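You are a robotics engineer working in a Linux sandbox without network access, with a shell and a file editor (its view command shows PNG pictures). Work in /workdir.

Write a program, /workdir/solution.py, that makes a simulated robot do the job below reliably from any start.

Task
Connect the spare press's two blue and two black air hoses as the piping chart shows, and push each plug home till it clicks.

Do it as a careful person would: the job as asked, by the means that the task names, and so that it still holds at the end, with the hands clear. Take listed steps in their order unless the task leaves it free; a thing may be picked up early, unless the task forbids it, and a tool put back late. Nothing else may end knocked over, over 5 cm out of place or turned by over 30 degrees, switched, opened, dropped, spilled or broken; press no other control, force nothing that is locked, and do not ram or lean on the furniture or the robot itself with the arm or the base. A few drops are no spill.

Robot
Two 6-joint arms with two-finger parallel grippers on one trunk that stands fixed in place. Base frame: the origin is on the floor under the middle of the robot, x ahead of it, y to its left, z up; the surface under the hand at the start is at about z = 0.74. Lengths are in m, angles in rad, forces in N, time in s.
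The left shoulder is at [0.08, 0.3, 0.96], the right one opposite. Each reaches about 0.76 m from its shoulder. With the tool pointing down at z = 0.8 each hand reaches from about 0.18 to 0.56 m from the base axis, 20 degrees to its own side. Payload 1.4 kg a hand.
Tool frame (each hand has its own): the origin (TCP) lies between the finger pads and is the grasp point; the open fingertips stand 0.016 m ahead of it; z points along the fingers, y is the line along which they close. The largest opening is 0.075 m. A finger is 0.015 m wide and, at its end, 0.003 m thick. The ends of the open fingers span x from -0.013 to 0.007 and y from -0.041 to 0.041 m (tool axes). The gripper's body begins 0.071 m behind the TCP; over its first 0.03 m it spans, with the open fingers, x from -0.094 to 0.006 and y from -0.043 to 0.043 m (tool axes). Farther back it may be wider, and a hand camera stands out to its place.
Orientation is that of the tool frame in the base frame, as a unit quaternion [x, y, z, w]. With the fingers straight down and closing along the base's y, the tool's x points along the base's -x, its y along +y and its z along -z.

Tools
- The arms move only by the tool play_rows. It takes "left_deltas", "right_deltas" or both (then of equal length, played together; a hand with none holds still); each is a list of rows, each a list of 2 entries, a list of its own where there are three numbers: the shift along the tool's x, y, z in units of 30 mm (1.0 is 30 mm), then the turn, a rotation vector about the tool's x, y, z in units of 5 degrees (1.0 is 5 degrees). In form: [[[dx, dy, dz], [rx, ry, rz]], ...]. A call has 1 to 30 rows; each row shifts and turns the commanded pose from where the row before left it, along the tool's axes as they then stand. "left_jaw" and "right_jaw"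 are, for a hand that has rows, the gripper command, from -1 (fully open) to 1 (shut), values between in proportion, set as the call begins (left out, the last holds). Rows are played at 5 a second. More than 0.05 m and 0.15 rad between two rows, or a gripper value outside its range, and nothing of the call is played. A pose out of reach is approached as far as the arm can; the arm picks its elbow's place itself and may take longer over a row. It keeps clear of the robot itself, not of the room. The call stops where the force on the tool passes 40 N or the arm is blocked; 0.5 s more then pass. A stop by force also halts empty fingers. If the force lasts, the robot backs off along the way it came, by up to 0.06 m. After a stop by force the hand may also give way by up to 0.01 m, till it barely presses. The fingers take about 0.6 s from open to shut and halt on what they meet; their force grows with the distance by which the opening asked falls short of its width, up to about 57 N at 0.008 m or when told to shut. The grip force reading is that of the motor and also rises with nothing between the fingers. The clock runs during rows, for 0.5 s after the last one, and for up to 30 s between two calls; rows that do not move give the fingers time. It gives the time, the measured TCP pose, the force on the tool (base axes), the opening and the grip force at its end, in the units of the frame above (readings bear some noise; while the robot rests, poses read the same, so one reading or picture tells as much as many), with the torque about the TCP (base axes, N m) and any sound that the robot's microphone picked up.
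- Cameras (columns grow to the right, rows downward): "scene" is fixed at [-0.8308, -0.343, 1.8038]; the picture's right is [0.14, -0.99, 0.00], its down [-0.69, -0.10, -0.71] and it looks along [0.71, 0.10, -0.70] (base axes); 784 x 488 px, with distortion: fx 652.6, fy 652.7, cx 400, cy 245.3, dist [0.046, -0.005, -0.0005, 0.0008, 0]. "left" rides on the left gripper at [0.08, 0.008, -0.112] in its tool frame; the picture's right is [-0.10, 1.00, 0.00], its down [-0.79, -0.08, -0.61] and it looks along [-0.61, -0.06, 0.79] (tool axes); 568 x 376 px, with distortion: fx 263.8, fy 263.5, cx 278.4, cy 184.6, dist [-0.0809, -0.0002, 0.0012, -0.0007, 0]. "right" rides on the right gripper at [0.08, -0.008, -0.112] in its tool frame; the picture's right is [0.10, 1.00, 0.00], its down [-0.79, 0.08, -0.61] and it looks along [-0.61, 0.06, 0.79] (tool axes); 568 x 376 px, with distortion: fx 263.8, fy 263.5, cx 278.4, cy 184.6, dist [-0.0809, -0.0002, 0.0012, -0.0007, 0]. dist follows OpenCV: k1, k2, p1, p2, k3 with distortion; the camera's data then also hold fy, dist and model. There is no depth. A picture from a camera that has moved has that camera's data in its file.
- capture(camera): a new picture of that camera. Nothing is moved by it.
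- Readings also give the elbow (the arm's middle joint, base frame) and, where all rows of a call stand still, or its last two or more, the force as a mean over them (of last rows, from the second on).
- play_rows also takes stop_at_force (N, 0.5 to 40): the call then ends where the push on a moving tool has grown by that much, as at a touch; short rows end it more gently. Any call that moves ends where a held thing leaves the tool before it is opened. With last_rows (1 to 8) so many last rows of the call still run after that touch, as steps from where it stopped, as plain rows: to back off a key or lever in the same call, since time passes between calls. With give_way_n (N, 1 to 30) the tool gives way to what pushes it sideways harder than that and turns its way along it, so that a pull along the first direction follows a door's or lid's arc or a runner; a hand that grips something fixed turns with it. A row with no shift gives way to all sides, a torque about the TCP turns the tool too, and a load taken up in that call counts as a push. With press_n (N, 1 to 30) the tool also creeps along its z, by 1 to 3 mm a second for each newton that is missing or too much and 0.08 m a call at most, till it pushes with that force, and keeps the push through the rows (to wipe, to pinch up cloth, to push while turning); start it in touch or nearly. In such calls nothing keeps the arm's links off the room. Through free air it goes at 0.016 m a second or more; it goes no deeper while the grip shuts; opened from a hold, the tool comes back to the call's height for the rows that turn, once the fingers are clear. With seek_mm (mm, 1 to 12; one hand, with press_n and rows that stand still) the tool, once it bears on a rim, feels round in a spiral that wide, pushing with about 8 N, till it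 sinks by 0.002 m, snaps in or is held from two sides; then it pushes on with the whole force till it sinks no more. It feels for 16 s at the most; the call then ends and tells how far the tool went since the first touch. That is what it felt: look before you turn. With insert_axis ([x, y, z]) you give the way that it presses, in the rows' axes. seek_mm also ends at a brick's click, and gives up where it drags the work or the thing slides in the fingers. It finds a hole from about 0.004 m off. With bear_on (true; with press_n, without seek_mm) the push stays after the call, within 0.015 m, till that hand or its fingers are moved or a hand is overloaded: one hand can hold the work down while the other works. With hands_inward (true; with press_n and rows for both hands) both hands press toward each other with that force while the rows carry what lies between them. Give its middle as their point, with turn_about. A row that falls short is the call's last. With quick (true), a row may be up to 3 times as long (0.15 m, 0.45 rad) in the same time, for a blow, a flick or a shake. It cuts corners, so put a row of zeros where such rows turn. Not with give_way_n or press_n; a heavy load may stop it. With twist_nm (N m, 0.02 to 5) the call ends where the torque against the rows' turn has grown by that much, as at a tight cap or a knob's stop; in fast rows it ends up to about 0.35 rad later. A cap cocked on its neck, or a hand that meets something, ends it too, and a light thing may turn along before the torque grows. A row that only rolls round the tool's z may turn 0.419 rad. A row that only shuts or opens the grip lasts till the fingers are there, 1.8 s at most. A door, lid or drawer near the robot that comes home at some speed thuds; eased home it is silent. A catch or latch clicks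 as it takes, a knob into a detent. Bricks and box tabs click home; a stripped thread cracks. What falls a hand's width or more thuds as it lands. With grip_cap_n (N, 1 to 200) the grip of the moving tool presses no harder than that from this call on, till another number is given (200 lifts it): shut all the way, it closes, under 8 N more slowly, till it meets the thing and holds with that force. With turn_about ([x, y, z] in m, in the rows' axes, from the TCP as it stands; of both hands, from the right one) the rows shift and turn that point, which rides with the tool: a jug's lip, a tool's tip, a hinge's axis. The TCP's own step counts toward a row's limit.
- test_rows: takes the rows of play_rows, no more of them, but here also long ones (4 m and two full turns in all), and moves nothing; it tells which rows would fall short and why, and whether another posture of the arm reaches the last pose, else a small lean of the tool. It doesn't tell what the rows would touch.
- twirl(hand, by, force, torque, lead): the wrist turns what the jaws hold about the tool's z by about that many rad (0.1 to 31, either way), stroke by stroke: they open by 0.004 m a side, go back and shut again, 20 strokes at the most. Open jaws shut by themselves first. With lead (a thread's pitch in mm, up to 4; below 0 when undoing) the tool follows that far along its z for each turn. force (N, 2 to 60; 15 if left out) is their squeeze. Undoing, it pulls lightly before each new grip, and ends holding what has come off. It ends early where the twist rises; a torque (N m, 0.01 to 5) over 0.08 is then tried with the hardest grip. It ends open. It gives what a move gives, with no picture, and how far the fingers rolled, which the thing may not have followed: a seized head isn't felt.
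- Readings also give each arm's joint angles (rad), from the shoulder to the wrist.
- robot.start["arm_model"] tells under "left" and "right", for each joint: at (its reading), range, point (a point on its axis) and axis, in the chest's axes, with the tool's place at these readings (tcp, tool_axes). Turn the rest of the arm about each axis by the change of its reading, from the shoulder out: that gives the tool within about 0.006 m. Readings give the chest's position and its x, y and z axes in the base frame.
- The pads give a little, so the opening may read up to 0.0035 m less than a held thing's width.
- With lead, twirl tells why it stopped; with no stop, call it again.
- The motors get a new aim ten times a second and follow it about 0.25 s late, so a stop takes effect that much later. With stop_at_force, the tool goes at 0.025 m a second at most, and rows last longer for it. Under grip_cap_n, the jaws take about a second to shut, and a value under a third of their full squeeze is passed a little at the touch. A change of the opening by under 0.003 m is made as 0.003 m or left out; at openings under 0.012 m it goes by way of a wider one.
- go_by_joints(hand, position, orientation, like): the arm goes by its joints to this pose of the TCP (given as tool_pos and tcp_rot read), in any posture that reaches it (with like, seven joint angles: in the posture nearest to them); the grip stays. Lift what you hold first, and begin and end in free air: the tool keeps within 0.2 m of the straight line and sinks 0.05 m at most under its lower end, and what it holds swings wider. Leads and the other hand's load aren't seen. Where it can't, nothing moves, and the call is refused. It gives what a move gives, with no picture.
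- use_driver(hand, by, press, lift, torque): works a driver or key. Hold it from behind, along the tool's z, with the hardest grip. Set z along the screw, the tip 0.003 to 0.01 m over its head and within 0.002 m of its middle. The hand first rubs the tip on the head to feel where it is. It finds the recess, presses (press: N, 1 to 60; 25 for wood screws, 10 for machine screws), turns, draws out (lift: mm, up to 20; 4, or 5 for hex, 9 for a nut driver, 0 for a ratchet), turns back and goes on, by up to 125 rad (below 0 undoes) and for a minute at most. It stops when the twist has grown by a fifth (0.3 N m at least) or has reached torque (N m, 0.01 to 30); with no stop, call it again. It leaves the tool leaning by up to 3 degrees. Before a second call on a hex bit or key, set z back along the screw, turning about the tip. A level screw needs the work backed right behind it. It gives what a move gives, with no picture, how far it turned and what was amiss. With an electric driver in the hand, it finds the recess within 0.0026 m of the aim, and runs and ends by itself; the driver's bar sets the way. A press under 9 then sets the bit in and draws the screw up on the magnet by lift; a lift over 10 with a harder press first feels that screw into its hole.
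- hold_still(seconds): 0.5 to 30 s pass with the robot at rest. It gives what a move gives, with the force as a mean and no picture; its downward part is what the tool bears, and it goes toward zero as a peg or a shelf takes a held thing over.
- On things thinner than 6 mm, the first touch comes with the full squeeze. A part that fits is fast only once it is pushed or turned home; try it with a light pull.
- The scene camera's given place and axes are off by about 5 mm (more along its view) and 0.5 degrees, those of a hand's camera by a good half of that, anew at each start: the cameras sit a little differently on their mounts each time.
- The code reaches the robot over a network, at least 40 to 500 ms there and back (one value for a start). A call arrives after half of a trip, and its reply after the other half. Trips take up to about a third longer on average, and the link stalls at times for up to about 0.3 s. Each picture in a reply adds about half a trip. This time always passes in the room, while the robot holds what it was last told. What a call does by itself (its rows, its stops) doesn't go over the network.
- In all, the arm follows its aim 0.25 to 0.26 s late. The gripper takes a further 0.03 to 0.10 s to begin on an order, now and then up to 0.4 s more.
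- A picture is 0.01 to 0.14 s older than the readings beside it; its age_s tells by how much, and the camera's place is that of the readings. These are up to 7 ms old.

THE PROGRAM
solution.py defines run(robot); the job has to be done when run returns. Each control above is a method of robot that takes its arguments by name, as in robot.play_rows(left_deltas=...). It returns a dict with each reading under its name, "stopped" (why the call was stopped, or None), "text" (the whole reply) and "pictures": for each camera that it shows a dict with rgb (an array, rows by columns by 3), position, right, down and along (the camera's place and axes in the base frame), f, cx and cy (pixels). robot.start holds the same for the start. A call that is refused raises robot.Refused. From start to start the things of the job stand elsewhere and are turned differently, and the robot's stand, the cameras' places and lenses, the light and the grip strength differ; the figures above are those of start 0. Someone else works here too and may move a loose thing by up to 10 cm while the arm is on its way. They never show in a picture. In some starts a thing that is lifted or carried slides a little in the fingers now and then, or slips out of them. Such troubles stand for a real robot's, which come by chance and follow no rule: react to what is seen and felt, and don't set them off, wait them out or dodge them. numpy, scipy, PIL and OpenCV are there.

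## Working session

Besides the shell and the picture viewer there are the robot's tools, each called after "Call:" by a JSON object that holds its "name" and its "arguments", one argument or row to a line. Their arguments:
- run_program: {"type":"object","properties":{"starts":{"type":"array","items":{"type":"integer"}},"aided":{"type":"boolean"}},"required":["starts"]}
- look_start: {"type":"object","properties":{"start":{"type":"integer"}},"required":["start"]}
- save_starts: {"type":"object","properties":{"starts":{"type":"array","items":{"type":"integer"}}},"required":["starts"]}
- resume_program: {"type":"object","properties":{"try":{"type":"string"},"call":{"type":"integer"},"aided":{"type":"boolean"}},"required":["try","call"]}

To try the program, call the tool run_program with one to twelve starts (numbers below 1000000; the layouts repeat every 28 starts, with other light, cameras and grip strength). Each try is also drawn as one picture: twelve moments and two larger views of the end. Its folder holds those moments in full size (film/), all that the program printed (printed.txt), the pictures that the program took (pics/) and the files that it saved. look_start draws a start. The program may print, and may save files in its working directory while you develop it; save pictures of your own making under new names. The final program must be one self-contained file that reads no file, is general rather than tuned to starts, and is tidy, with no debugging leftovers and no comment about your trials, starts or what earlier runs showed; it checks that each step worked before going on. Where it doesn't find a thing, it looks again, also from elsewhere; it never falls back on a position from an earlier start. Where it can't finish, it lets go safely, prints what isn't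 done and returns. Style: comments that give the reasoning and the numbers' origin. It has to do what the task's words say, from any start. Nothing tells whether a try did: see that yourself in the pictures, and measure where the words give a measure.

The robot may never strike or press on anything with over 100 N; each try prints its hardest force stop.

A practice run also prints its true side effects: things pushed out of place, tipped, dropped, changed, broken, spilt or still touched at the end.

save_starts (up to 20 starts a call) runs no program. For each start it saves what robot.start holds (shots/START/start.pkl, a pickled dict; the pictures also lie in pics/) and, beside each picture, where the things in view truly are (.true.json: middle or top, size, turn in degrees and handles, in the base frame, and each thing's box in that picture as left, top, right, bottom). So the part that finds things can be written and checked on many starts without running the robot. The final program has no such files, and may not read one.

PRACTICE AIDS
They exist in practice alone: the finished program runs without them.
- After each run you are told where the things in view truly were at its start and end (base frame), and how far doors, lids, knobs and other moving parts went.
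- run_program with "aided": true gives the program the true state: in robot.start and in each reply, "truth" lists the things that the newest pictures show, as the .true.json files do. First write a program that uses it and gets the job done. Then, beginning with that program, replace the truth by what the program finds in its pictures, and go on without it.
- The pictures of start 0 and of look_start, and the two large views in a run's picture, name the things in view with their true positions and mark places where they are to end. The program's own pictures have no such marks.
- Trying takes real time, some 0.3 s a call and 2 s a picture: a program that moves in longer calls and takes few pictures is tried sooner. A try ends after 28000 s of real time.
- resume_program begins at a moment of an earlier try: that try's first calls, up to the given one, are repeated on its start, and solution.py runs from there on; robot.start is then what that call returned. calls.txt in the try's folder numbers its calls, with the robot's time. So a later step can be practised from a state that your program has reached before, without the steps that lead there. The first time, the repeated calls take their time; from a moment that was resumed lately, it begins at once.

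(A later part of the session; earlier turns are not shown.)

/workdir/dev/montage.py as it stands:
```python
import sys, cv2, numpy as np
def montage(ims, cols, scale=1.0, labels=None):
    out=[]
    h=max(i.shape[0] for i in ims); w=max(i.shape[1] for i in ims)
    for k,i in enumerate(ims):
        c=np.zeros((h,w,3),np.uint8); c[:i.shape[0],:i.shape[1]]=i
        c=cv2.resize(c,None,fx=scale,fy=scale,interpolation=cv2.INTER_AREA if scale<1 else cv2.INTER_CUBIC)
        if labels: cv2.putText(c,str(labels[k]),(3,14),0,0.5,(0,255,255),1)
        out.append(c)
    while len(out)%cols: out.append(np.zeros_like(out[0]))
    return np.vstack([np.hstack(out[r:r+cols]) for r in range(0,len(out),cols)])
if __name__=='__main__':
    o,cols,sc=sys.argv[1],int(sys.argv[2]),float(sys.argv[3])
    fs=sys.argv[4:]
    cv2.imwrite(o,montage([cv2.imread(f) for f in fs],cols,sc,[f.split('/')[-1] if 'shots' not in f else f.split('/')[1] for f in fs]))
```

View /workdir/dev/m.png

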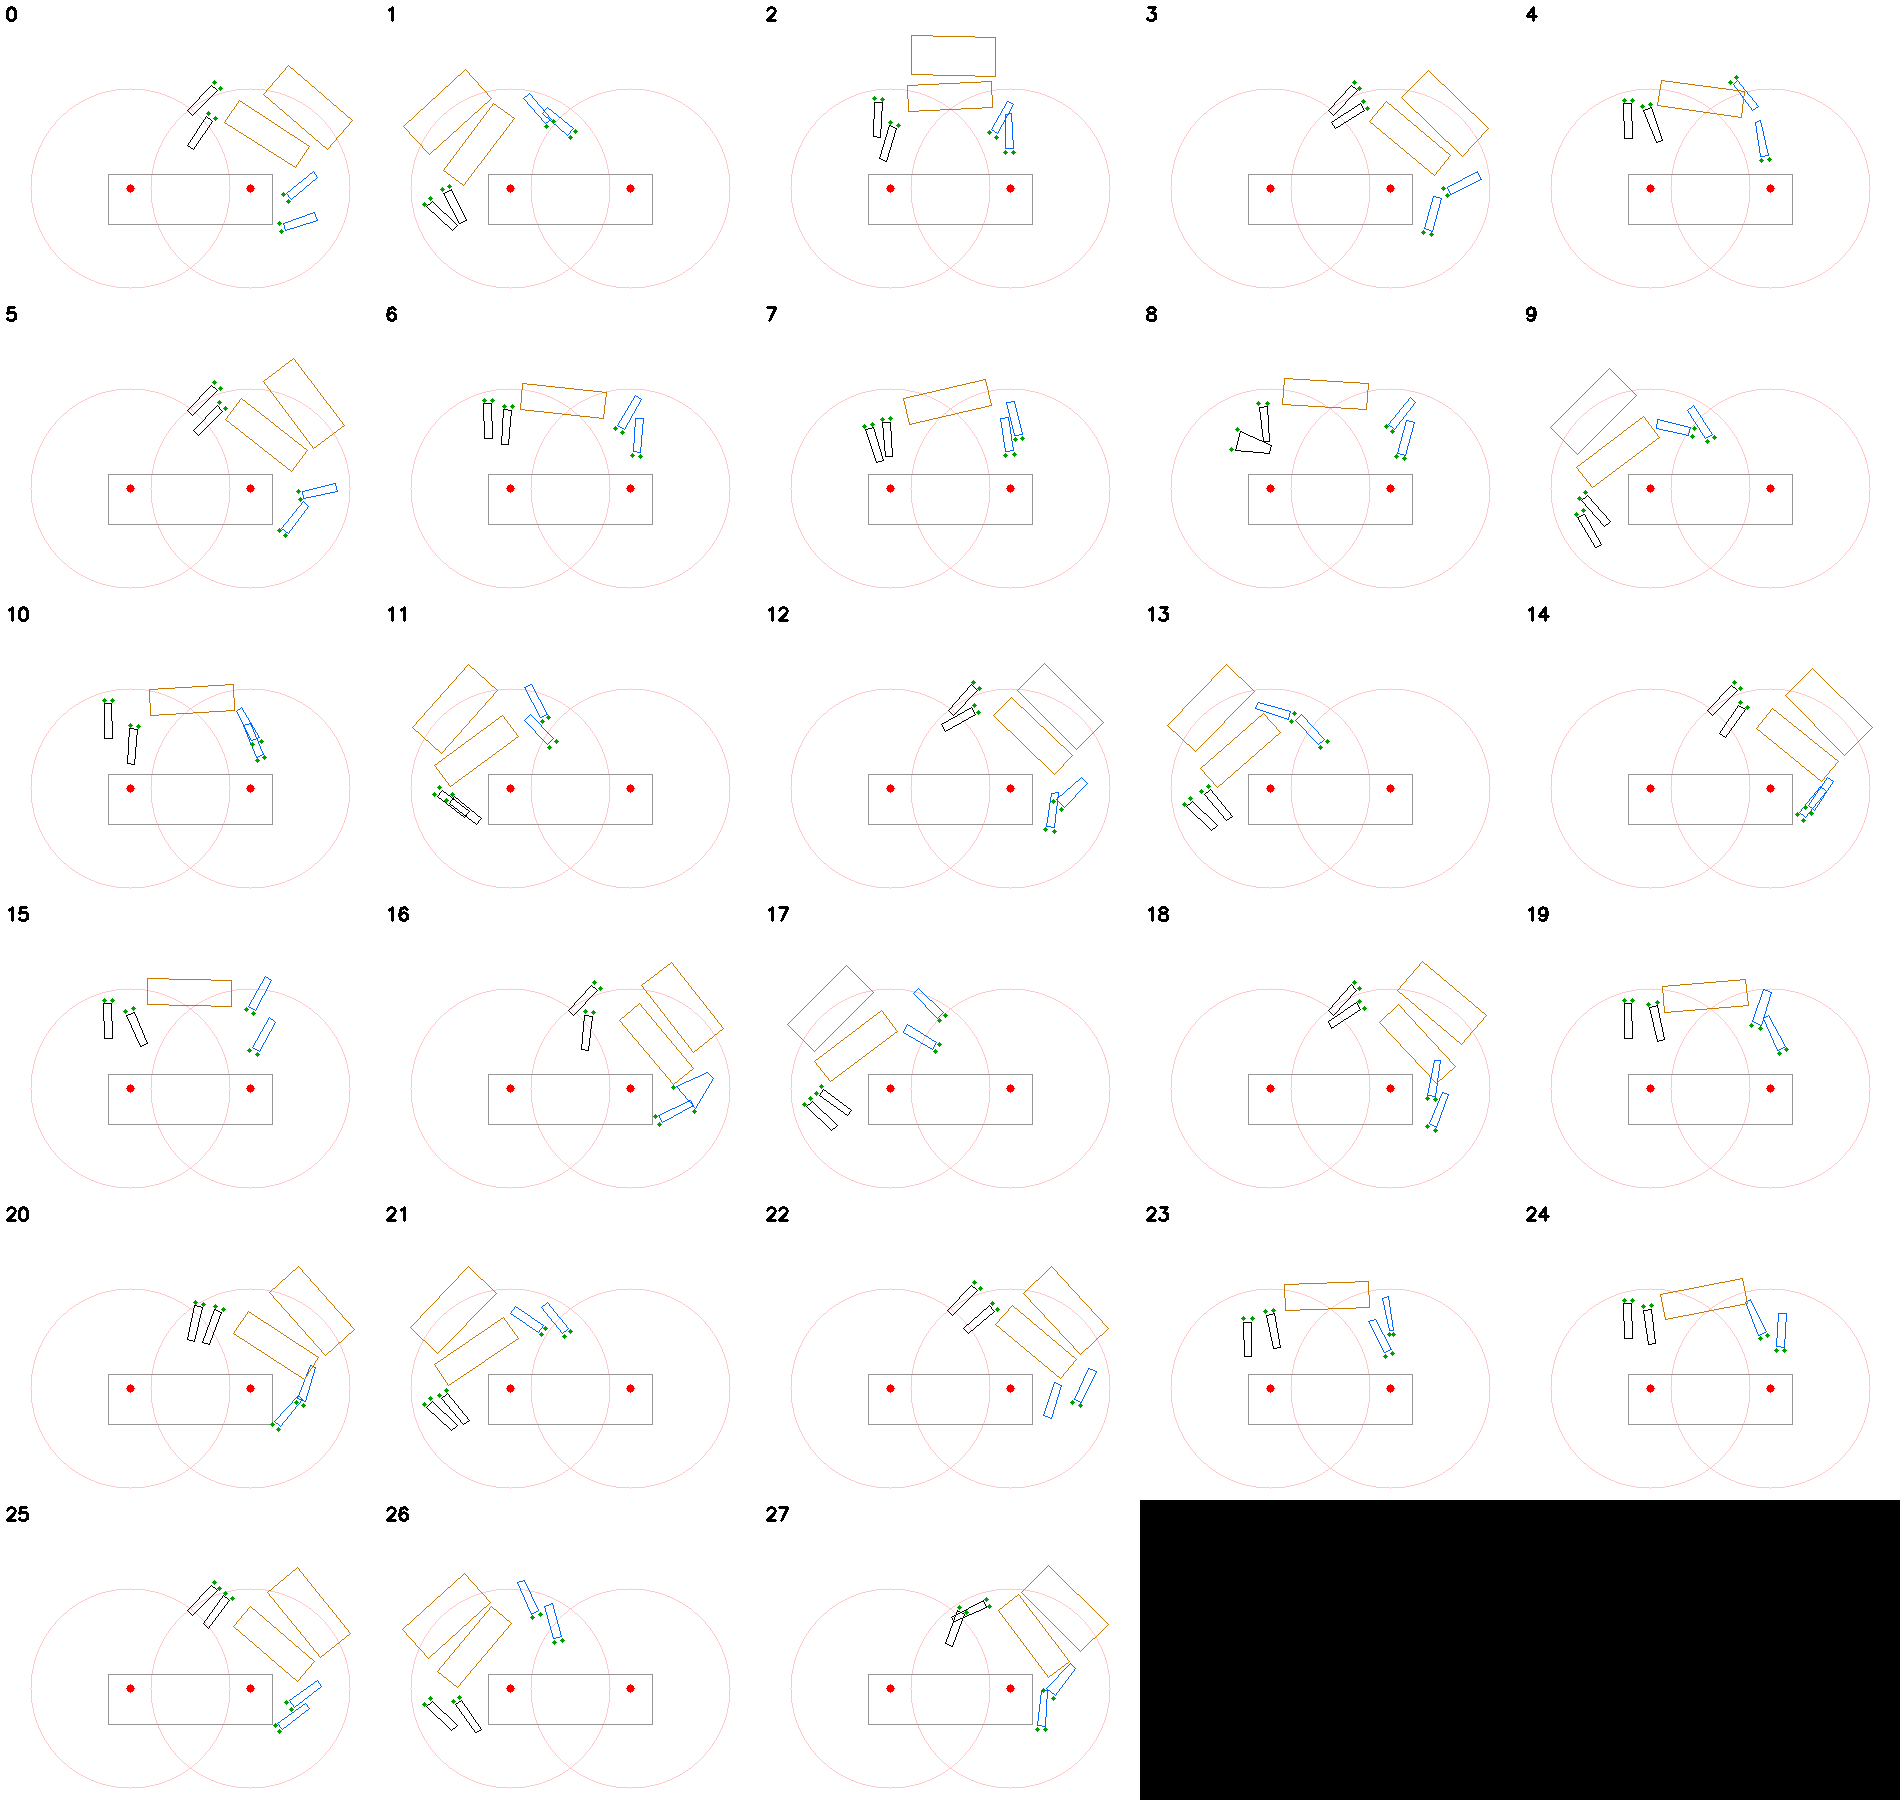

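```bash
cd /workdir; cat > dev/cam.py <<'E'
import numpy as np, cv2, pickle
def project(p, X):
    X=np.asarray(X,float)
    R=np.array([p['right'],p['down'],p['along']])
    c=(X-np.array(p['position']))@R.T
    x,y=c[...,0]/c[...,2],c[...,1]/c[...,2]
    k1,k2,p1,p2,k3=p['dist']; r2=x*x+y*y
    d=1+k1*r2+k2*r2*r2+k3*r2**3
    return np.stack([p['f']*(x*d+2*p1*x*y+p2*(r2+2*x*x))+p['cx'],p['fy']*(y*d+p1*(r2+2*y*y)+2*p2*x*y)+p['cy']],-1)
def ray(p,uv):
    K=np.array([[p['f'],0,p['cx']],[0,p['fy'],p['cy']],[0,0,1]])
    n=cv2.undistortPoints(np.array(uv,float).reshape(-1,1,2),K,np.array(p['dist'],float)).reshape(-1,2)
    R=np.array([p['right'],p['down'],p['along']])
    d=np.c_[n,np.ones(len(n))]@R
    return d/np.linalg.norm(d,axis=1,keepdims=True)
def tri(obs):
    A=np.zeros((3,3));b=np.zeros(3)
    for p,uv in obs:
        d=ray(p,uv)[0];M=np.eye(3)-np.outer(d,d);A+=M;b+=M@np.array(p['position'])
    return np.linalg.solve(A,b)
def start(s): return pickle.load(open(f'/workdir/shots/{s}/start.pkl','rb'))
E
python3 - <<'E'
import sys; sys.path.insert(0,'dev')
from cam import *
from montage import montage
S={s:start(s) for s in range(28)}
p0=S[0]['pictures']['scene']; p3=S[3]['pictures']['scene']; p5=S[5]['pictures']['scene']; p8=S[8]['pictures']['scene']
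f=1/.8
print('rear right top',tri([(p0,(406*f,272*f)),(p3,(327*f,(643-390)*f)),(p5,((1568-1254)*f,(641-390)*f)),(p8,((1292-1254)*f,(1138-780)*f))]))
print('front right top',tri([(p0,(407*f,200*f)),(p3,(362*f,(573-390)*f)),(p5,((1604-1254)*f,(572-390)*f)),(p8,((1513-1254)*f,(1103-780)*f))]))
print('rear right bot',tri([(p0,(403*f,289*f)),(p3,(323*f,(666-390)*f)),(p5,((1564-1254)*f,(664-390)*f)),(p8,((1299-1254)*f,(1169-780)*f))]))
for s in S: print(s,S[s]['chest position'],S[s]['arm_model']['right']['point'][0],S[s]['left_tool_pos'],S[s]['right_tool_pos'],S[s]['pictures']['left']['f'],S[s]['pictures']['right']['f'],S[s]['pictures']['left']['rgb'].shape,S[s]['pictures']['scene']['rgb'].shape,S[s]['pictures']['scene']['f'])
# rectified charts
from layouts import truth
E
```

```text
rear right top [-0.07617507 -0.4332301   0.86199466]
front right top [ 0.16465383 -0.42684905  0.84948739]
rear right bot [-0.08647217 -0.42970664  0.80666939]
0 [-0.0001, 0.0, 0.96] [0.06, -0.3, -0.0409] [0.306, 0.2972, 0.9774] [0.2673, -0.3194, 0.9799] 263.8 263.8 (376, 568, 3) (488, 784, 3) 652.6
1 [0.0001, -0.0001, 0.96] [0.06, -0.3, -0.0409] [0.2596, 0.3697, 0.9806] [0.2703, 0.0023, 0.9819] 263.8 263.8 (376, 568, 3) (488, 784, 3) 652.6
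2 [-0.0001, -0.0002, 0.9602] [0.06, -0.3, -0.0409] [0.3017, 0.1417, 0.9804] [0.3156, -0.1051, 0.9805] 263.8 263.8 (376, 568, 3) (488, 784, 3) 652.6
3 [0.0, -0.0002, 0.9599] [0.06, -0.3, -0.0409] [0.3053, 0.3004, 0.9766] [0.2213, -0.3241, 0.9795] 263.8 263.8 (376, 568, 3) (488, 784, 3) 516.7
4 [0.0, -0.0001, 0.96] [0.06, -0.3, -0.0409] [0.2396, 0.4934, 0.9773] [0.2612, -0.0767, 0.9804] 263.8 263.8 (376, 568, 3) (488, 784, 3) 545.1
5 [-0.0001, -0.0001, 0.9599] [0.06, -0.3, -0.0409] [0.2709, -0.0196, 0.9833] [0.2319, -0.3175, 0.9799] 263.8 263.8 (376, 568, 3) (488, 784, 3) 472.7
6 [0.0001, 0.0001, 0.96] [0.06, -0.3, -0.0409] [0.2978, 0.1502, 0.9816] [0.2636, -0.0888, 1.0339] 263.8 263.8 (376, 568, 3) (488, 784, 3) 652.6
7 [0.0001, -0.0, 0.9599] [0.06, -0.3, -0.0409] [0.2902, 0.1633, 0.9799] [0.3101, -0.1163, 0.9811] 263.8 263.8 (376, 568, 3) (488, 784, 3) 620.8
8 [-0.0, 0.0001, 0.96] [0.06, -0.3, -0.0409] [0.2985, 0.1483, 0.9802] [0.2976, -0.1509, 0.9804] 263.8 263.8 (376, 568, 3) (488, 784, 3) 533.7
9 [0.0, 0.0002, 0.9601] [0.06, -0.3, -0.0409] [0.2658, 0.295, 0.9799] [0.2651, 0.0339, 0.9818] 263.8 263.8 (376, 568, 3) (488, 784, 3) 439.7
10 [-0.0001, 0.0, 0.9599] [0.06, -0.3, -0.0409] [0.3057, 0.1337, 0.9801] [0.2559, -0.0893, 1.0233] 263.8 263.8 (376, 568, 3) (488, 784, 3) 507.8
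11 [0.0001, -0.0, 0.96] [0.06, -0.3, -0.0409] [0.2976, 0.45, 1.0058] [0.3972, -0.3032, 0.8831] 263.8 263.8 (376, 568, 3) (488, 784, 3) 627.9
12 [-0.0, -0.0002, 0.9599] [0.06, -0.3, -0.0409] [0.2703, -0.0046, 0.9816] [0.2564, -0.3311, 0.9802] 263.8 263.8 (376, 568, 3) (488, 784, 3) 492.2
13 [0.0, 0.0, 0.9597] [0.06, -0.3, -0.0409] [0.2731, 0.3803, 0.9807] [0.2712, 0.0085, 0.9821] 263.8 263.8 (376, 568, 3) (488, 784, 3) 544.7
14 [-0.0001, -0.0001, 0.96] [0.06, -0.3, -0.0409] [0.315, 0.3466, 0.9787] [0.2632, -0.3569, 0.9793] 263.8 263.8 (376, 568, 3) (488, 784, 3) 527.8
15 [-0.0, -0.0, 0.96] [0.06, -0.3, -0.0409] [0.3006, 0.1432, 0.9802] [0.3111, -0.1192, 0.9808] 263.8 263.8 (376, 568, 3) (488, 784, 3) 647.1
16 [0.0001, -0.0001, 0.9603] [0.06, -0.3, -0.0409] [0.3154, 0.3468, 0.9782] [0.2688, -0.2888, 0.9798] 263.8 263.8 (376, 568, 3) (488, 784, 3) 652.6
17 [0.0001, 0.0, 0.9599] [0.06, -0.3, -0.0409] [0.2824, 0.3174, 0.9799] [0.3975, -0.3037, 0.8832] 263.8 263.8 (376, 568, 3) (488, 784, 3) 637.5
18 [-0.0, -0.0001, 0.96] [0.06, -0.3, -0.0409] [0.3033, 0.3008, 0.9759] [0.2569, -0.2977, 0.9799] 263.8 263.8 (376, 568, 3) (488, 784, 3) 652.6
19 [0.0, 0.0002, 0.96] [0.06, -0.3, -0.0409] [0.2918, 0.1612, 0.98] [0.2493, -0.1061, 1.0301] 263.8 263.8 (376, 568, 3) (488, 784, 3) 503.5
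20 [-0.0002, 0.0001, 0.9599] [0.06, -0.3, -0.0409] [0.2704, -0.0004, 0.9836] [0.2892, -0.3527, 0.9803] 263.8 263.8 (376, 568, 3) (488, 784, 3) 652.6
21 [0.0001, 0.0, 0.9601] [0.06, -0.3, -0.0409] [0.28, 0.394, 1.0029] [0.2701, 0.0022, 0.982] 263.8 263.8 (376, 568, 3) (488, 784, 3) 652.6
22 [0.0, 0.0001, 0.9601] [0.06, -0.3, -0.0409] [0.2724, -0.0017, 0.9821] [0.2899, -0.4092, 0.9801] 263.8 263.8 (376, 568, 3) (488, 784, 3) 479.8
23 [0.0001, -0.0001, 0.9601] [0.06, -0.3, -0.0409] [0.2921, 0.1613, 0.9802] [0.2629, -0.0769, 0.9802] 263.8 263.8 (376, 568, 3) (488, 784, 3) 536.2
24 [-0.0, 0.0001, 0.9601] [0.06, -0.3, -0.0409] [0.2452, 0.4763, 1.0225] [0.3126, -0.1142, 0.9807] 263.8 263.8 (376, 568, 3) (488, 784, 3) 649.2
25 [0.0002, -0.0001, 0.96] [0.06, -0.3, -0.0409] [0.2724, -0.0043, 0.9827] [0.2699, -0.3687, 0.9804] 263.8 263.8 (376, 568, 3) (488, 784, 3) 498.6
26 [0.0001, -0.0001, 0.96] [0.06, -0.3, -0.0409] [0.2682, 0.2909, 0.9799] [0.3973, -0.3035, 0.8833] 263.8 263.8 (376, 568, 3) (488, 784, 3) 652.6
27 [0.0001, -0.0001, 0.96] [0.06, -0.3, -0.0409] [0.3028, 0.2978, 0.9776] [0.3244, -0.357, 0.9809] 263.8 263.8 (376, 568, 3) (488, 784, 3) 535.5
```

```bash
cd /workdir; cat > solution.py <<'E'
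import time, numpy as np
def run(robot):
    def show(tag, r):
        print('==', tag, {k: (list(v) if k=='pictures' else v) for k, v in r.items() if k not in ('text','truth','arm_model')})
        print('TEXT', r.get('text'))
    print([m for m in dir(robot) if not m.startswith('_')])
    print('truth', robot.start.get('truth'))
    t=time.time()
    r = robot.play_rows(right_deltas=[[[0,0,-0.5],[0,0,0]]]*2); show('rows', r); print(time.time()-t); t=time.time()
    r = robot.capture(camera='right'); show('cap', r); print(time.time()-t); t=time.time()
    r = robot.hold_still(seconds=0.5); show('hold', r); print(time.time()-t); t=time.time()
    r = robot.test_rows(right_deltas=[[[0,0,6],[0,0,0]],[[6,0,0],[0,0,0]]]); show('test', r); print(time.time()-t); t=time.time()
    r = robot.go_by_joints(hand='right', position=[0.36,-0.1,0.9], orientation=[0,1,0,0]); show('go', r); print(time.time()-t); t=time.time()
    r = robot.capture(camera='right'); print(time.time()-t); t=time.time()
    r = robot.capture(camera='scene'); print(time.time()-t); t=time.time()
E
```

```text
(no output)
```

Call:
{"name": "run_program", "arguments": {
  "starts": [2],
  "aided": true
}}

```text
start 2: the program ran to its end; ended at 5 s after 7 calls; force stops 0; side effects: none; picture: runs/003_start2/film.png
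truly, at the start (base frame, m): blue air hose middle [0.35, -0.299, 0.748]; blue hose plug middle [0.239, -0.319, 0.747], turned -90.0 degrees; blue hose plug middle [0.24, -0.276, 0.747], turned -92.0 degrees; blue air hose middle [0.419, -0.265, 0.746]; blue hose plug middle [0.34, -0.195, 0.747], turned -136.0 degrees; blue hose plug middle [0.314, -0.23, 0.747], turned -114.0 degrees; black air hose middle [0.276, 0.312, 0.744]; black hose plug middle [0.388, 0.296, 0.747], turned 69.0 degrees; black hose plug middle [0.375, 0.258, 0.747], turned 61.0 degrees; black air hose middle [0.393, 0.362, 0.744]; black hose plug middle [0.506, 0.377, 0.747], turned 85.0 degrees; black hose plug middle [0.503, 0.337, 0.747], turned 77.0 degrees; spare press middle [0.517, -0.001, 0.787], turned -87.0 degrees; piping chart middle [0.72, -0.017, 0.873], turned -91.0 degrees
truly, at the end (base frame, m): blue air hose middle [0.35, -0.299, 0.748]; blue hose plug middle [0.239, -0.319, 0.747], turned -90.0 degrees; blue hose plug middle [0.24, -0.276, 0.747], turned -92.0 degrees; blue air hose middle [0.419, -0.265, 0.746]; blue hose plug middle [0.34, -0.195, 0.747], turned -136.0 degrees; blue hose plug middle [0.314, -0.23, 0.747], turned -114.0 degrees; black air hose middle [0.276, 0.312, 0.744]; black hose plug middle [0.388, 0.296, 0.747], turned 69.0 degrees; black hose plug middle [0.375, 0.258, 0.747], turned 61.0 degrees; black air hose middle [0.393, 0.362, 0.744]; black hose plug middle [0.506, 0.377, 0.747], turned 85.0 degrees; black hose plug middle [0.503, 0.337, 0.747], turned 77.0 degrees; spare press middle [0.517, -0.001, 0.787], turned -87.0 degrees; piping chart middle [0.72, -0.017, 0.873], turned -91.0 degrees
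593, 1.339, 1.573, 0.497]
left_elbow: [0.125, 0.264, 1.2181]
right_tool_pos: [0.3133, -0.1065, 1.0109]
right_tcp_rot: [-0.008, 1.0, -0.001, 0.001]
right_force: [-3.8, -2.6, -2.8]
right_mean force: [-4.28, -2.67, -2.97]
right_ft_torque: [0.05, -0.06, 0.03]
right_width: 0.0749
right_finger_force: 0.0
right_joint angles: [0.579, 0.332, 0.0, 1.312, 1.496, 1.573, 0.564]
right_elbow: [0.1491, -0.2419, 1.21]
chest position: [-0.0001, -0.0002, 0.9602]
chest axes: [[1.0, 0.0, 0.0], [0.0, 1.0, 0.0], [0.0, 0.0, 1.0]]
0.23944854736328125
== test {'stopped': None, 'right hand would fall short': "row 2 (row 2: the arm would meet the robot's body; short by 0.036 m and 0.0 rad; no clear posture reaches the last pose from here)", 'pictures': []}
TEXT right hand would fall short: row 2 (row 2: the arm would meet the robot's body; short by 0.036 m and 0.0 rad; no clear posture reaches the last pose from here)
0.10216021537780762
== go {'stopped': None, 'time': 4.3, 'left_tool_pos': [0.3018, 0.1415, 0.9804], 'left_tcp_rot': [0.005, 1.0, 0.0, 0.001], 'left_force': [-0.8, 0.4, 0.1], 'left_ft_torque': [0.0, -0.02, 0.0], 'left_width': 0.0749, 'left_finger_force': 0.1, 'left_joint angles': [0.508, 0.208, 0.0, 1.593, 1.339, 1.573, 0.497], 'left_elbow': [0.125, 0.264, 1.2181], 'right_tool_pos': [0.3499, -0.1036, 0.9011], 'right_tcp_rot': [0.003, 1.0, -0.013, -0.02], 'right_force': [0.8, 1.6, 0.5], 'right_ft_torque': [0.0, 0.08, -0.09], 'right_width': 0.0749, 'right_finger_force': 0.1, 'right_joint angles': [0.532, 0.522, 0.0, 1.487, 1.18, 1.574, 0.539], 'right_elbow': [0.19, -0.2228, 1.1891], 'chest position': [-0.0001, -0.0002, 0.9602], 'chest axes': [[1.0, 0.0, -0.0001], [0.0, 1.0, 0.0], [0.0001, 0.0, 1.0]], 'pictures': []}
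TEXT time: 4.3
left_tool_pos: [0.3018, 0.1415, 0.9804]
left_tcp_rot: [0.005, 1.0, 0.0, 0.001]
left_force: [-0.8, 0.4, 0.1]
left_ft_torque: [0.0, -0.02, 0.0]
left_width: 0.0749
left_finger_force: 0.1
left_joint angles: [0.508, 0.208, 0.0, 1.593, 1.339, 1.573, 0.497]
left_elbow: [0.125, 0.264, 1.2181]
right_tool_pos: [0.3499, -0.1036, 0.9011]
right_tcp_rot: [0.003, 1.0, -0.013, -0.02]
right_force: [0.8, 1.6, 0.5]
right_ft_torque: [0.0, 0.08, -0.09]
right_width: 0.0749
right_finger_force: 0.1
right_joint angles: [0.532, 0.522, 0.0, 1.487, 1.18, 1.574, 0.539]
right_elbow: [0.19, -0.2228, 1.1891]
chest position: [-0.0001, -0.0002, 0.9602]
chest axes: [[1.0, 0.0, -0.0001], [0.0, 1.0, 0.0], [0.0001, 0.0, 1.0]]
0.2372875213623047
0.45218563079833984
0.6484031677246094
```

```bash
cd /workdir; ls -R runs/003_start2 | head -40; cat runs/003_start2/calls.txt; grep -v -E '^(left_|right_|chest)' runs/003_start2/printed.txt | cut -c1-260 | head -20; grep -o "'pictures'.*" runs/003_start2/printed.txt; python3 -c "import mujoco; print(mujoco.__version__)"; python3 -c "import numba"; which gcc g++
```

```text
runs/003_start2:
calls.txt
film
film.png
pics
printed.txt
solution.py

runs/003_start2/film:
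00_0s.png
01_0s.png
02_0s.png
03_5s.png
04_5s.png
05_5s.png
06_5s.png
07_5s.png
08_5s.png
09_5s.png
10_5s.png
11_5s.png

runs/003_start2/pics:
000_left.json
000_left.png
000_right.json
000_right.png
000_scene.json
000_scene.png
002_right.json
002_right.png
006_right.json
006_right.png
007_scene.json
007_scene.png
1 1.1 s play_rows
2 1.4 s capture
3 2.9 s hold_still
4 3.2 s test_rows
5 4.3 s go_by_joints
6 4.7 s capture
7 5.1 s capture
['Refused', 'start']
truth [{'name': 'blue air hose', 'centre': [0.35, -0.299, 0.748], 'corners': [[0.257, -0.277, 0.747], [0.257, -0.319, 0.747], [0.432, -0.309, 0.754], [0.43, -0.279, 0.75]], 'top_z': 0.755}, {'name': 'blue hose plug', 'centre': [0.239, -0.319, 0.747], 'size': [
== rows {'stopped': None, 'time': 1.1, 'left_tool_pos': [0.3018, 0.1415, 0.9804], 'left_tcp_rot': [0.005, 1.0, 0.0, 0.001], 'left_force': [0.8, 0.2, 0.4], 'left_ft_torque': [-0.03, 0.0, -0.01], 'left_width': 0.0749, 'left_finger_force': 0.1, 'left_joint angles
TEXT time: 1.1
right joints allow a turn about the tool's z of: [1.396, -2.793]
0.22412657737731934
== cap {'stopped': None, 'taken': '', 'pictures': ['right']}
TEXT taken
0.5222437381744385
== hold {'stopped': None, 'time': 2.9, 'left_tool_pos': [0.3018, 0.1416, 0.9804], 'left_tcp_rot': [0.005, 1.0, 0.0, 0.001], 'left_force': [-0.2, -1.2, 0.1], 'left_mean force': [0.33, -0.14, 0.15], 'left_ft_torque': [0.04, 0.02, 0.04], 'left_width': 0.0749, 'le
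TEXT time: 2.9
0.23944854736328125
== test {'stopped': None, 'right hand would fall short': "row 2 (row 2: the arm would meet the robot's body; short by 0.036 m and 0.0 rad; no clear posture reaches the last pose from here)", 'pictures': []}
TEXT right hand would fall short: row 2 (row 2: the arm would meet the robot's body; short by 0.036 m and 0.0 rad; no clear posture reaches the last pose from here)
0.10216021537780762
== go {'stopped': None, 'time': 4.3, 'left_tool_pos': [0.3018, 0.1415, 0.9804], 'left_tcp_rot': [0.005, 1.0, 0.0, 0.001], 'left_force': [-0.8, 0.4, 0.1], 'left_ft_torque': [0.0, -0.02, 0.0], 'left_width': 0.0749, 'left_finger_force': 0.1, 'left_joint angles': 
TEXT time: 4.3
0.2372875213623047
0.45218563079833984
0.6484031677246094
'pictures': []}
'pictures': ['right']}
'pictures': []}
'pictures': []}
'pictures': []}
3.10.0Traceback (most recent call last):
  File "<string>", line 1, in <module>
    import numba
ModuleNotFoundError: No module named 'numba'
which: no gcc in (/usr/local/sbin:/usr/local/bin:/usr/sbin:/usr/bin:/sbin:/bin)
which: no g++ in (/usr/local/sbin:/usr/local/bin:/usr/sbin:/usr/bin:/sbin:/bin)
```

```bash
cd /workdir; cat > dev/kin0.py <<'E'
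import numpy as np
from scipy.spatial.transform import Rotation as Rot
def unit(v): v=np.asarray(v,float); return v/np.linalg.norm(v)
def pose(R,p):
    T=np.eye(4);T[:3,:3]=R;T[:3,3]=p;return T
def fk_model(m,q,chest=(0,0,0.96),all=False):
    T=np.eye(4);pts=[]
    for i in range(7):
        a=np.array(m['axis'][i]);p=np.array(m['point'][i])
        pts.append((T[:3,:3]@p+T[:3,3]+chest,T[:3,:3]@a))
        if not a.any(): continue
        R=Rot.from_rotvec(unit(a)*(q[i]-m['at'][i])).as_matrix()
        T=T@pose(R,p-R@p)
    T=T@pose(np.array(m['tool_axes']).T,m['tcp']);T[:3,3]+=chest
    return (T,pts) if all else T
E
python3 - <<'E'
import sys; sys.path.insert(0,'dev')
from cam import *; from kin0 import *
np.set_printoptions(precision=4,suppress=True)
for s in (0,5):
  S=start(s)
  for h in ('left','right'):
    m=S['arm_model'][h]
    T,pts=fk_model(m,[0,0,0,np.pi/2,np.pi/2,np.pi/2,0],all=True)
    print(h);print(T)
    if s==0:
        for p in pts: print(p)
print(fk_model(m,[0.532, 0.522, 0.0, 1.487, 1.18, 1.574, 0.539]))
for s in range(0,28,4):
  S=start(s)
  for h in ('left','right'):
    p=S['pictures'][h];R=Rot.from_quat(S[h+'_tcp_rot']).as_matrix()
    print(h,R.T@(p['position']-S[h+'_tool_pos']),R.T@p['right'],R.T@p['along'],p['cx'],p['cy'],p['dist'][0])
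E
```

```text
left
[[-1.      0.     -0.      0.281 ]
 [ 0.      1.      0.      0.3   ]
 [ 0.0001 -0.     -1.      1.0437]
 [ 0.      0.      0.      1.    ]]
(array([0.06  , 0.3   , 0.9191]), array([ 0.,  0., -1.]))
(array([0.08, 0.3 , 0.96]), array([-0.0001,  1.    ,  0.    ]))
(array([0.08, 0.3 , 0.96]), array([0., 0., 0.]))
(array([0.08 , 0.3  , 1.224]), array([-0.0001,  1.    , -0.    ]))
(array([0.325, 0.3  , 1.284]), array([-0.0001,  1.    , -0.    ]))
(array([0.3645, 0.3   , 1.21  ]), array([ 1.    ,  0.0001, -0.0001]))
(array([0.325 , 0.3   , 1.1747]), array([ 0., -0.,  1.]))
right
[[-1.     -0.      0.0001  0.2811]
 [ 0.      1.     -0.0001 -0.3   ]
 [-0.0001 -0.0001 -1.      1.0437]
 [ 0.      0.      0.      1.    ]]
(array([ 0.06  , -0.3   ,  0.9191]), array([0., 0., 1.]))
(array([ 0.08, -0.3 ,  0.96]), array([-0.,  1.,  0.]))
(array([ 0.08, -0.3 ,  0.96]), array([0., 0., 0.]))
(array([ 0.08 , -0.3  ,  1.224]), array([-0.,  1.,  0.]))
(array([ 0.3251, -0.3   ,  1.284 ]), array([-0.,  1., -0.]))
(array([ 0.3645, -0.3   ,  1.21  ]), array([-1.    , -0.    , -0.0001]))
(array([ 0.325 , -0.3   ,  1.1747]), array([ 0.0001, -0.0001, -1.    ]))
left
[[-1.     -0.0001  0.0001  0.281 ]
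 [-0.0001  1.     -0.0001  0.3   ]
 [-0.0002 -0.     -1.      1.0437]
 [ 0.      0.      0.      1.    ]]
right
[[-1.     -0.      0.0002  0.281 ]
 [-0.      1.     -0.     -0.3001]
 [-0.0002 -0.0001 -1.      1.0436]
 [ 0.      0.      0.      1.    ]]
[[-0.9992  0.0064 -0.039   0.3503]
 [ 0.0074  0.9997 -0.0267 -0.1036]
 [ 0.0389 -0.0271 -0.9989  0.9009]
 [ 0.      0.      0.      1.    ]]
left [ 0.0796  0.0087 -0.1118] [-0.098   0.9952  0.0026] [-0.6069 -0.0617  0.7924] 278.4 184.6 -0.0809
right [ 0.0798 -0.0081 -0.1123] [0.0966 0.9953 0.0009] [-0.6067  0.0582  0.7929] 278.4 184.6 -0.0809
left [ 0.0792  0.0084 -0.1116] [-0.0969  0.9953  0.0014] [-0.6104 -0.0606  0.7898] 278.4 184.6 -0.0809
right [ 0.0806 -0.0079 -0.1123] [0.098  0.9952 0.0002] [-0.6107  0.06    0.7896] 278.4 184.6 -0.0809
left [ 0.079   0.0072 -0.1114] [-0.0992  0.995  -0.0002] [-0.6089 -0.0605  0.7909] 278.4 184.6 -0.0809
right [ 0.0804 -0.008  -0.1126] [0.096  0.9953 0.0002] [-0.6091  0.0586  0.7909] 278.4 184.6 -0.0809
left [ 0.0809  0.0081 -0.1114] [-0.098   0.9952 -0.0016] [-0.609  -0.0587  0.7911] 278.4 184.6 -0.0809
right [ 0.0796 -0.0078 -0.1125] [ 0.0978  0.9953 -0.0001] [-0.6079  0.0598  0.7918] 278.4 184.6 -0.0809
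left [ 0.0803  0.0085 -0.1112] [-0.0973  0.9953  0.0004] [-0.6102 -0.06    0.79  ] 278.4 184.6 -0.0809
right [ 0.0796 -0.0079 -0.1124] [ 0.0968  0.9953 -0.0021] [-0.6092  0.061   0.7907] 278.4 184.6 -0.0809
left [ 0.0807  0.0078 -0.1117] [-0.0953  0.9955 -0.0027] [-0.6074 -0.0559  0.7923] 278.4 184.6 -0.0809
right [ 0.0796 -0.0075 -0.1126] [ 0.0988  0.9952 -0.0014] [-0.607   0.0613  0.7924] 278.4 184.6 -0.0809
left [ 0.0806  0.0084 -0.1115] [-0.0986  0.9951  0.0011] [-0.6087 -0.0612  0.7911] 278.4 184.6 -0.0809
right [ 0.0797 -0.0078 -0.1124] [0.0969 0.9952 0.0005] [-0.6089  0.0589  0.7911] 278.4 184.6 -0.0809
```

```bash
cd /workdir; cat > dev/explib.py <<'E'
import time, pickle, numpy as np, cv2
from scipy.spatial.transform import Rotation as Rot
np.set_printoptions(precision=4,suppress=True,linewidth=200)
def unit(v): v=np.asarray(v,float); return v/np.linalg.norm(v)
def pose(R,p):
    T=np.eye(4);T[:3,:3]=R;T[:3,3]=p;return T
def rx(a): return Rot.from_rotvec([a,0,0]).as_matrix()
def ry(a): return Rot.from_rotvec([0,a,0]).as_matrix()
def rz(a): return Rot.from_rotvec([0,0,a]).as_matrix()
D=np.pi/180
DOWN=np.diag([-1.,1,-1])
def tool(yaw,pitch=0,roll=0):
    # yaw: heading of -x tool; pitch>0: fingers lean forward
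    return rz(yaw)@rx(roll)@ry(-pitch)@DOWN
class Arm:
    def __init__(s,robot,hand):
        s.r=robot;s.h=hand;s.last=robot.start;s.cmd=s.T();s.log=[]
    def T(s,r=None):
        r=r or s.last
        return pose(Rot.from_quat(r[s.h+'_tcp_rot']).as_matrix(),r[s.h+'_tool_pos'])
    def rows(s,T,step=0.03,turn=0.12,n=None):
        A=s.cmd
        rv=Rot.from_matrix(A[:3,:3].T@T[:3,:3]).as_rotvec();d=T[:3,3]-A[:3,3]
        n=n or int(max(1,np.ceil(np.linalg.norm(d)/step),np.ceil(np.linalg.norm(rv)/turn)))
        out=[]
        for i in range(n):
            R=A[:3,:3]@Rot.from_rotvec(rv*i/n).as_matrix()
            out.append([list(map(float,R.T@d/n/0.03)),list(map(float,rv/n/(5*D)))])
        return out
    def play(s,rows,jaw=None,**k):
        for i in range(0,len(rows),30):
            a={s.h+'_deltas':rows[i:i+30]}
            if jaw is not None: a[s.h+'_jaw']=jaw
            s.last=s.r.play_rows(**a,**k)
            if s.last['stopped']: print('STOP',s.last['stopped']); break
        return s.last
    def move(s,T,jaw=None,step=0.03,n=None,rest=0,**k):
        r=s.play(s.rows(T,step,n=n)+[[[0,0,0],[0,0,0]]]*rest,jaw,**k); s.cmd=T.copy(); return r
    def go(s,T):
        s.last=s.r.go_by_joints(hand=s.h,position=list(map(float,T[:3,3])),orientation=list(map(float,Rot.from_matrix(T[:3,:3]).as_quat()))); s.cmd=T.copy()
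    def err(s):
        T=s.T();return (T[:3,3]-s.cmd[:3,3])*1000,Rot.from_matrix(T[:3,:3]@s.cmd[:3,:3].T).as_rotvec()/D
    def snap(s,tag='',cam=None):
        r=s.r.capture(camera=cam or s.h);p=r['pictures'][cam or s.h]
        s.log.append(dict(tag=tag,pic=p,read={k:v for k,v in s.last.items() if k not in('pictures','text','truth')},truth=r.get('truth'),cmd=s.cmd.copy()))
        return p
    def save(s,name): pickle.dump(s.log,open(name,'wb'))
def find(truth,name): return [t for t in truth if t['name']==name]
def pressT(t): return pose(rz(t['yaw']*D),[t['centre'][0],t['centre'][1],0.74])
E
cat > dev/e1.py <<'E'
def run(robot):
    P=pressT(find(robot.start['truth'],'spare press')[0])
    hand='right' if P[1,3]<0.1 else 'left'
    a=Arm(robot,hand); o=Arm(robot,'left' if hand=='right' else 'right')
    sg=1 if hand=='right' else -1
    o.go(pose(tool(sg*60*D),[0.2,sg*0.55,1.0]))
    yaw0=np.arctan2(P[1,1],P[0,1])
    def at(u,v,z,yaw=0,pitch=0,roll=0,scene=False):
        T=pose(tool(yaw0+yaw*D,pitch*D,roll*D),(P@[u,v,z,1])[:3])
        try:
            a.move(T,rest=1)
        except robot.Refused as e: print('refused',e); return
        print(u,v,z,yaw,pitch,roll,a.err(),[l for l in a.last['text'].split('\n') if not l.startswith(('left_','right_','chest','time'))])
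        a.snap(str((u,v,z,yaw,pitch,roll)))
        if scene: a.snap('scene','scene')
    for u in (0.2,0.12,0.04,-0.04,-0.12):
        at(u,-0.08,0.2,15,10)
    for u in (-0.12,-0.04,0.04,0.12,0.2):
        at(u,-0.01,0.15,15,10)
    for u in (0.2,0.15,0.1,0.05,0,-0.05,-0.1,-0.15):
        at(u,-0.09,0.12,10,15)
    for u in (-0.15,-0.1,-0.05,0,0.05,0.1,0.15):
        at(u,-0.11,0.06,0,25,scene=(u==0))
    at(0.15,-0.12,0.05,0,0)
    at(0.03,-0.12,0.05,0,0,scene=True)
    at(0.03,-0.12,0.05,40,10)
    at(0.15,-0.12,0.05,40,10)
    at(0.15,-0.12,0.05,-30,10)
    at(0.15,-0.12,0.2,0,0)
    a.save('log.pkl')
E
cat dev/explib.py dev/e1.py > solution.py
```

```text
(no output)
```

Call:
{"name": "run_program", "arguments": {
  "starts": [7],
  "aided": true
}}

```text
start 7: the program ran to its end; ended at 47 s after 65 calls; force stops 0; side effects: none; picture: runs/004_start7/film.png
truly, at the start (base frame, m): blue air hose middle [0.337, -0.285, 0.744]; blue hose plug middle [0.229, -0.32, 0.747], turned -87.0 degrees; blue hose plug middle [0.224, -0.279, 0.747], turned -93.0 degrees; blue air hose middle [0.415, -0.319, 0.748]; blue hose plug middle [0.31, -0.363, 0.747], turned -80.0 degrees; blue hose plug middle [0.304, -0.327, 0.747], turned -81.0 degrees; black air hose middle [0.268, 0.375, 0.746]; black hose plug middle [0.369, 0.427, 0.747], turned 104.0 degrees; black hose plug middle [0.38, 0.388, 0.747], turned 96.0 degrees; black air hose middle [0.295, 0.311, 0.744]; black hose plug middle [0.405, 0.338, 0.747], turned 90.0 degrees; black hose plug middle [0.407, 0.297, 0.747], turned 83.0 degrees; spare press middle [0.49, 0.014, 0.787], turned -77.0 degrees
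truly, at the end (base frame, m): blue air hose middle [0.337, -0.285, 0.744]; blue hose plug middle [0.229, -0.32, 0.747], turned -87.0 degrees; blue hose plug middle [0.224, -0.279, 0.747], turned -93.0 degrees; blue air hose middle [0.415, -0.319, 0.748]; blue hose plug middle [0.31, -0.363, 0.747], turned -80.0 degrees; blue hose plug middle [0.304, -0.327, 0.747], turned -81.0 degrees; black air hose middle [0.268, 0.375, 0.746]; black hose plug middle [0.369, 0.427, 0.747], turned 104.0 degrees; black hose plug middle [0.38, 0.388, 0.747], turned 96.0 degrees; black air hose middle [0.295, 0.311, 0.744]; black hose plug middle [0.405, 0.338, 0.747], turned 90.0 degrees; black hose plug middle [0.407, 0.297, 0.747], turned 83.0 degrees; spare press middle [0.49, 0.014, 0.787], turned -77.0 degrees
0 15 0 (array([-47.8116, -84.0914,  48.    ]), array([ 1.52  , -0.5519,  0.9321])) ["right joints allow a turn about the tool's z of: [1.571, -2.618]"]
-0.15 -0.09 0.12 10 15 0 (array([-48.364 , -84.7099,  47.7   ]), array([ 1.52  , -0.5519,  0.9321])) ["right joints allow a turn about the tool's z of: [1.571, -2.618]"]
-0.15 -0.11 0.06 0 25 0 (array([-48.6766, -87.7109,  34.5   ]), array([-1.0042,  1.5172,  0.8216])) ["right joints allow a turn about the tool's z of: [1.222, -2.967]"]
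-0.1 -0.11 0.06 0 25 0 (array([-47.2242, -85.5924,  36.7   ]), array([-1.01  , -0.0852, -0.9958])) ["right joints allow a turn about the tool's z of: [1.396, -2.793]"]
-0.05 -0.11 0.06 0 25 0 (array([-46.5717, -85.7739,  39.7   ]), array([-0.9117,  0.0386, -0.9685])) ["right joints allow a turn about the tool's z of: [1.571, -2.618]"]
0 -0.11 0.06 0 25 0 (array([-45.8193, -85.1554,  37.6   ]), array([-0.7908,  0.1898, -1.0642])) ["right joints allow a turn about the tool's z of: [1.571, -2.618]"]
0.05 -0.11 0.06 0 25 0 (array([-47.2668, -84.5369,  37.3   ]), array([-0.6925,  0.3136, -1.0369])) ["right joints allow a turn about the tool's z of: [1.745, -2.443]"]
0.1 -0.11 0.06 0 25 0 (array([-46.2144, -85.9184,  37.9   ]), array([-0.36  ,  0.5769, -1.0691])) ["right joints allow a turn about the tool's z of: [1.92, -2.269]"]
0.15 -0.11 0.06 0 25 0 (array([-46.862 , -87.9999,  39.3   ]), array([-0.3099,  0.3573, -1.1855])) ["right joints allow a turn about the tool's z of: [2.094, -2.094]"]
0.15 -0.12 0.05 0 0 0 (array([-47.2183, -85.1504,  43.3   ]), array([ 1.0536, -1.1487, -0.598 ])) ["right joints allow a turn about the tool's z of: [2.094, -2.094]"]
0.03 -0.12 0.05 0 0 0 (array([-49.0241, -83.4748,  45.3   ]), array([ 1.3689, -0.8819,  0.6673])) ["right joints allow a turn about the tool's z of: [1.745, -2.443]"]
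0.03 -0.12 0.05 40 10 0 (array([-46.3241, -87.8748,  38.    ]), array([-0.5826,  0.4084, -1.3642])) ["right joints allow a turn about the tool's z of: [2.443, -1.745]"]
0.15 -0.12 0.05 40 10 0 (array([-46.4183, -85.7504,  37.    ]), array([-0.1966,  0.0792, -1.0058])) ["right joints allow a turn about the tool's z of: [2.967, -1.396]"]
0.15 -0.12 0.05 -30 10 0 (array([-46.4183, -81.8504,  37.3   ]), array([0.9341, 0.0163, 1.1592])) ["right joints allow a turn about the tool's z of: [1.571, -2.618]"]
0.15 -0.12 0.2 0 0 0 (array([-45.7183, -86.8504,  40.9   ]), array([ 0.1686, -1.4801, -1.5217])) ["right joints allow a turn about the tool's z of: [2.094, -2.094]"]
```

```bash
cd /workdir; head -c 1500 runs/004_start7/printed.txt; ls runs/004_start7; python3 dev/montage.py dev/m.png 5 0.68 $(ls runs/004_start7/pics/0*_right.png | tail -n +2| head -30)
```

```text
0.2 -0.08 0.2 15 10 0 (array([-6.0406, -1.6299,  4.    ]), array([-0.5432,  0.1913, -1.2175])) ["right joints allow a turn about the tool's z of: [2.269, -1.745]"]
0.12 -0.08 0.2 15 10 0 (array([-3.9445, -0.6795,  4.1   ]), array([ 0.8645, -0.4507,  0.7906])) ["right joints allow a turn about the tool's z of: [2.094, -2.094]"]
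0.04 -0.08 0.2 15 10 0 (array([-1.8484,  1.3709,  5.    ]), array([ 1.1136, -0.5062,  0.8074])) ["right joints allow a turn about the tool's z of: [1.92, -2.269]"]
-0.04 -0.08 0.2 15 10 0 (array([1.3476, 4.8213, 3.2   ]), array([ 1.8321, -1.0322,  0.8408])) ["right joints allow a turn about the tool's z of: [1.745, -2.443]"]
-0.12 -0.08 0.2 15 10 0 (array([ 36.8437, -47.3283,   7.    ]), array([ 6.0877, -5.5681,  0.481 ])) ['right hand out of reach, approached as far as the arm can: row 1 (row 1: joint 4 at its end (1 is at the shoulder); short by 0.018 m and 0.0 rad)', "right joints allow a turn about the tool's z of: [1.745, -2.443]"]
-0.12 -0.01 0.15 15 10 0 (array([-26.9622, -61.3749,  52.    ]), array([ 6.3012, -5.8685,  0.2618])) ['right hand out of reach, approached as far as the arm can: row 1 (row 1: joint 4 at its end (1 is at the shoulder); short by 0.021 m and 0.0 rad)', "right joints allow a turn about the tool's z of: [1.745, -2.443]"]
-0.04 -0.01 0.15 15 10 0 (array([-46.0583, -86.4253,  33.8   ]), array([-0.6912,  0.2721, -1.1138])) ["right joints allow a turn about the tool's z of: [1.92, -2.269]"]
0.04 -0.01 0.15 15 10 0 (array([-46.85calls.txt
film
film.png
log.pkl
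pics
printed.txt
solution.py
```

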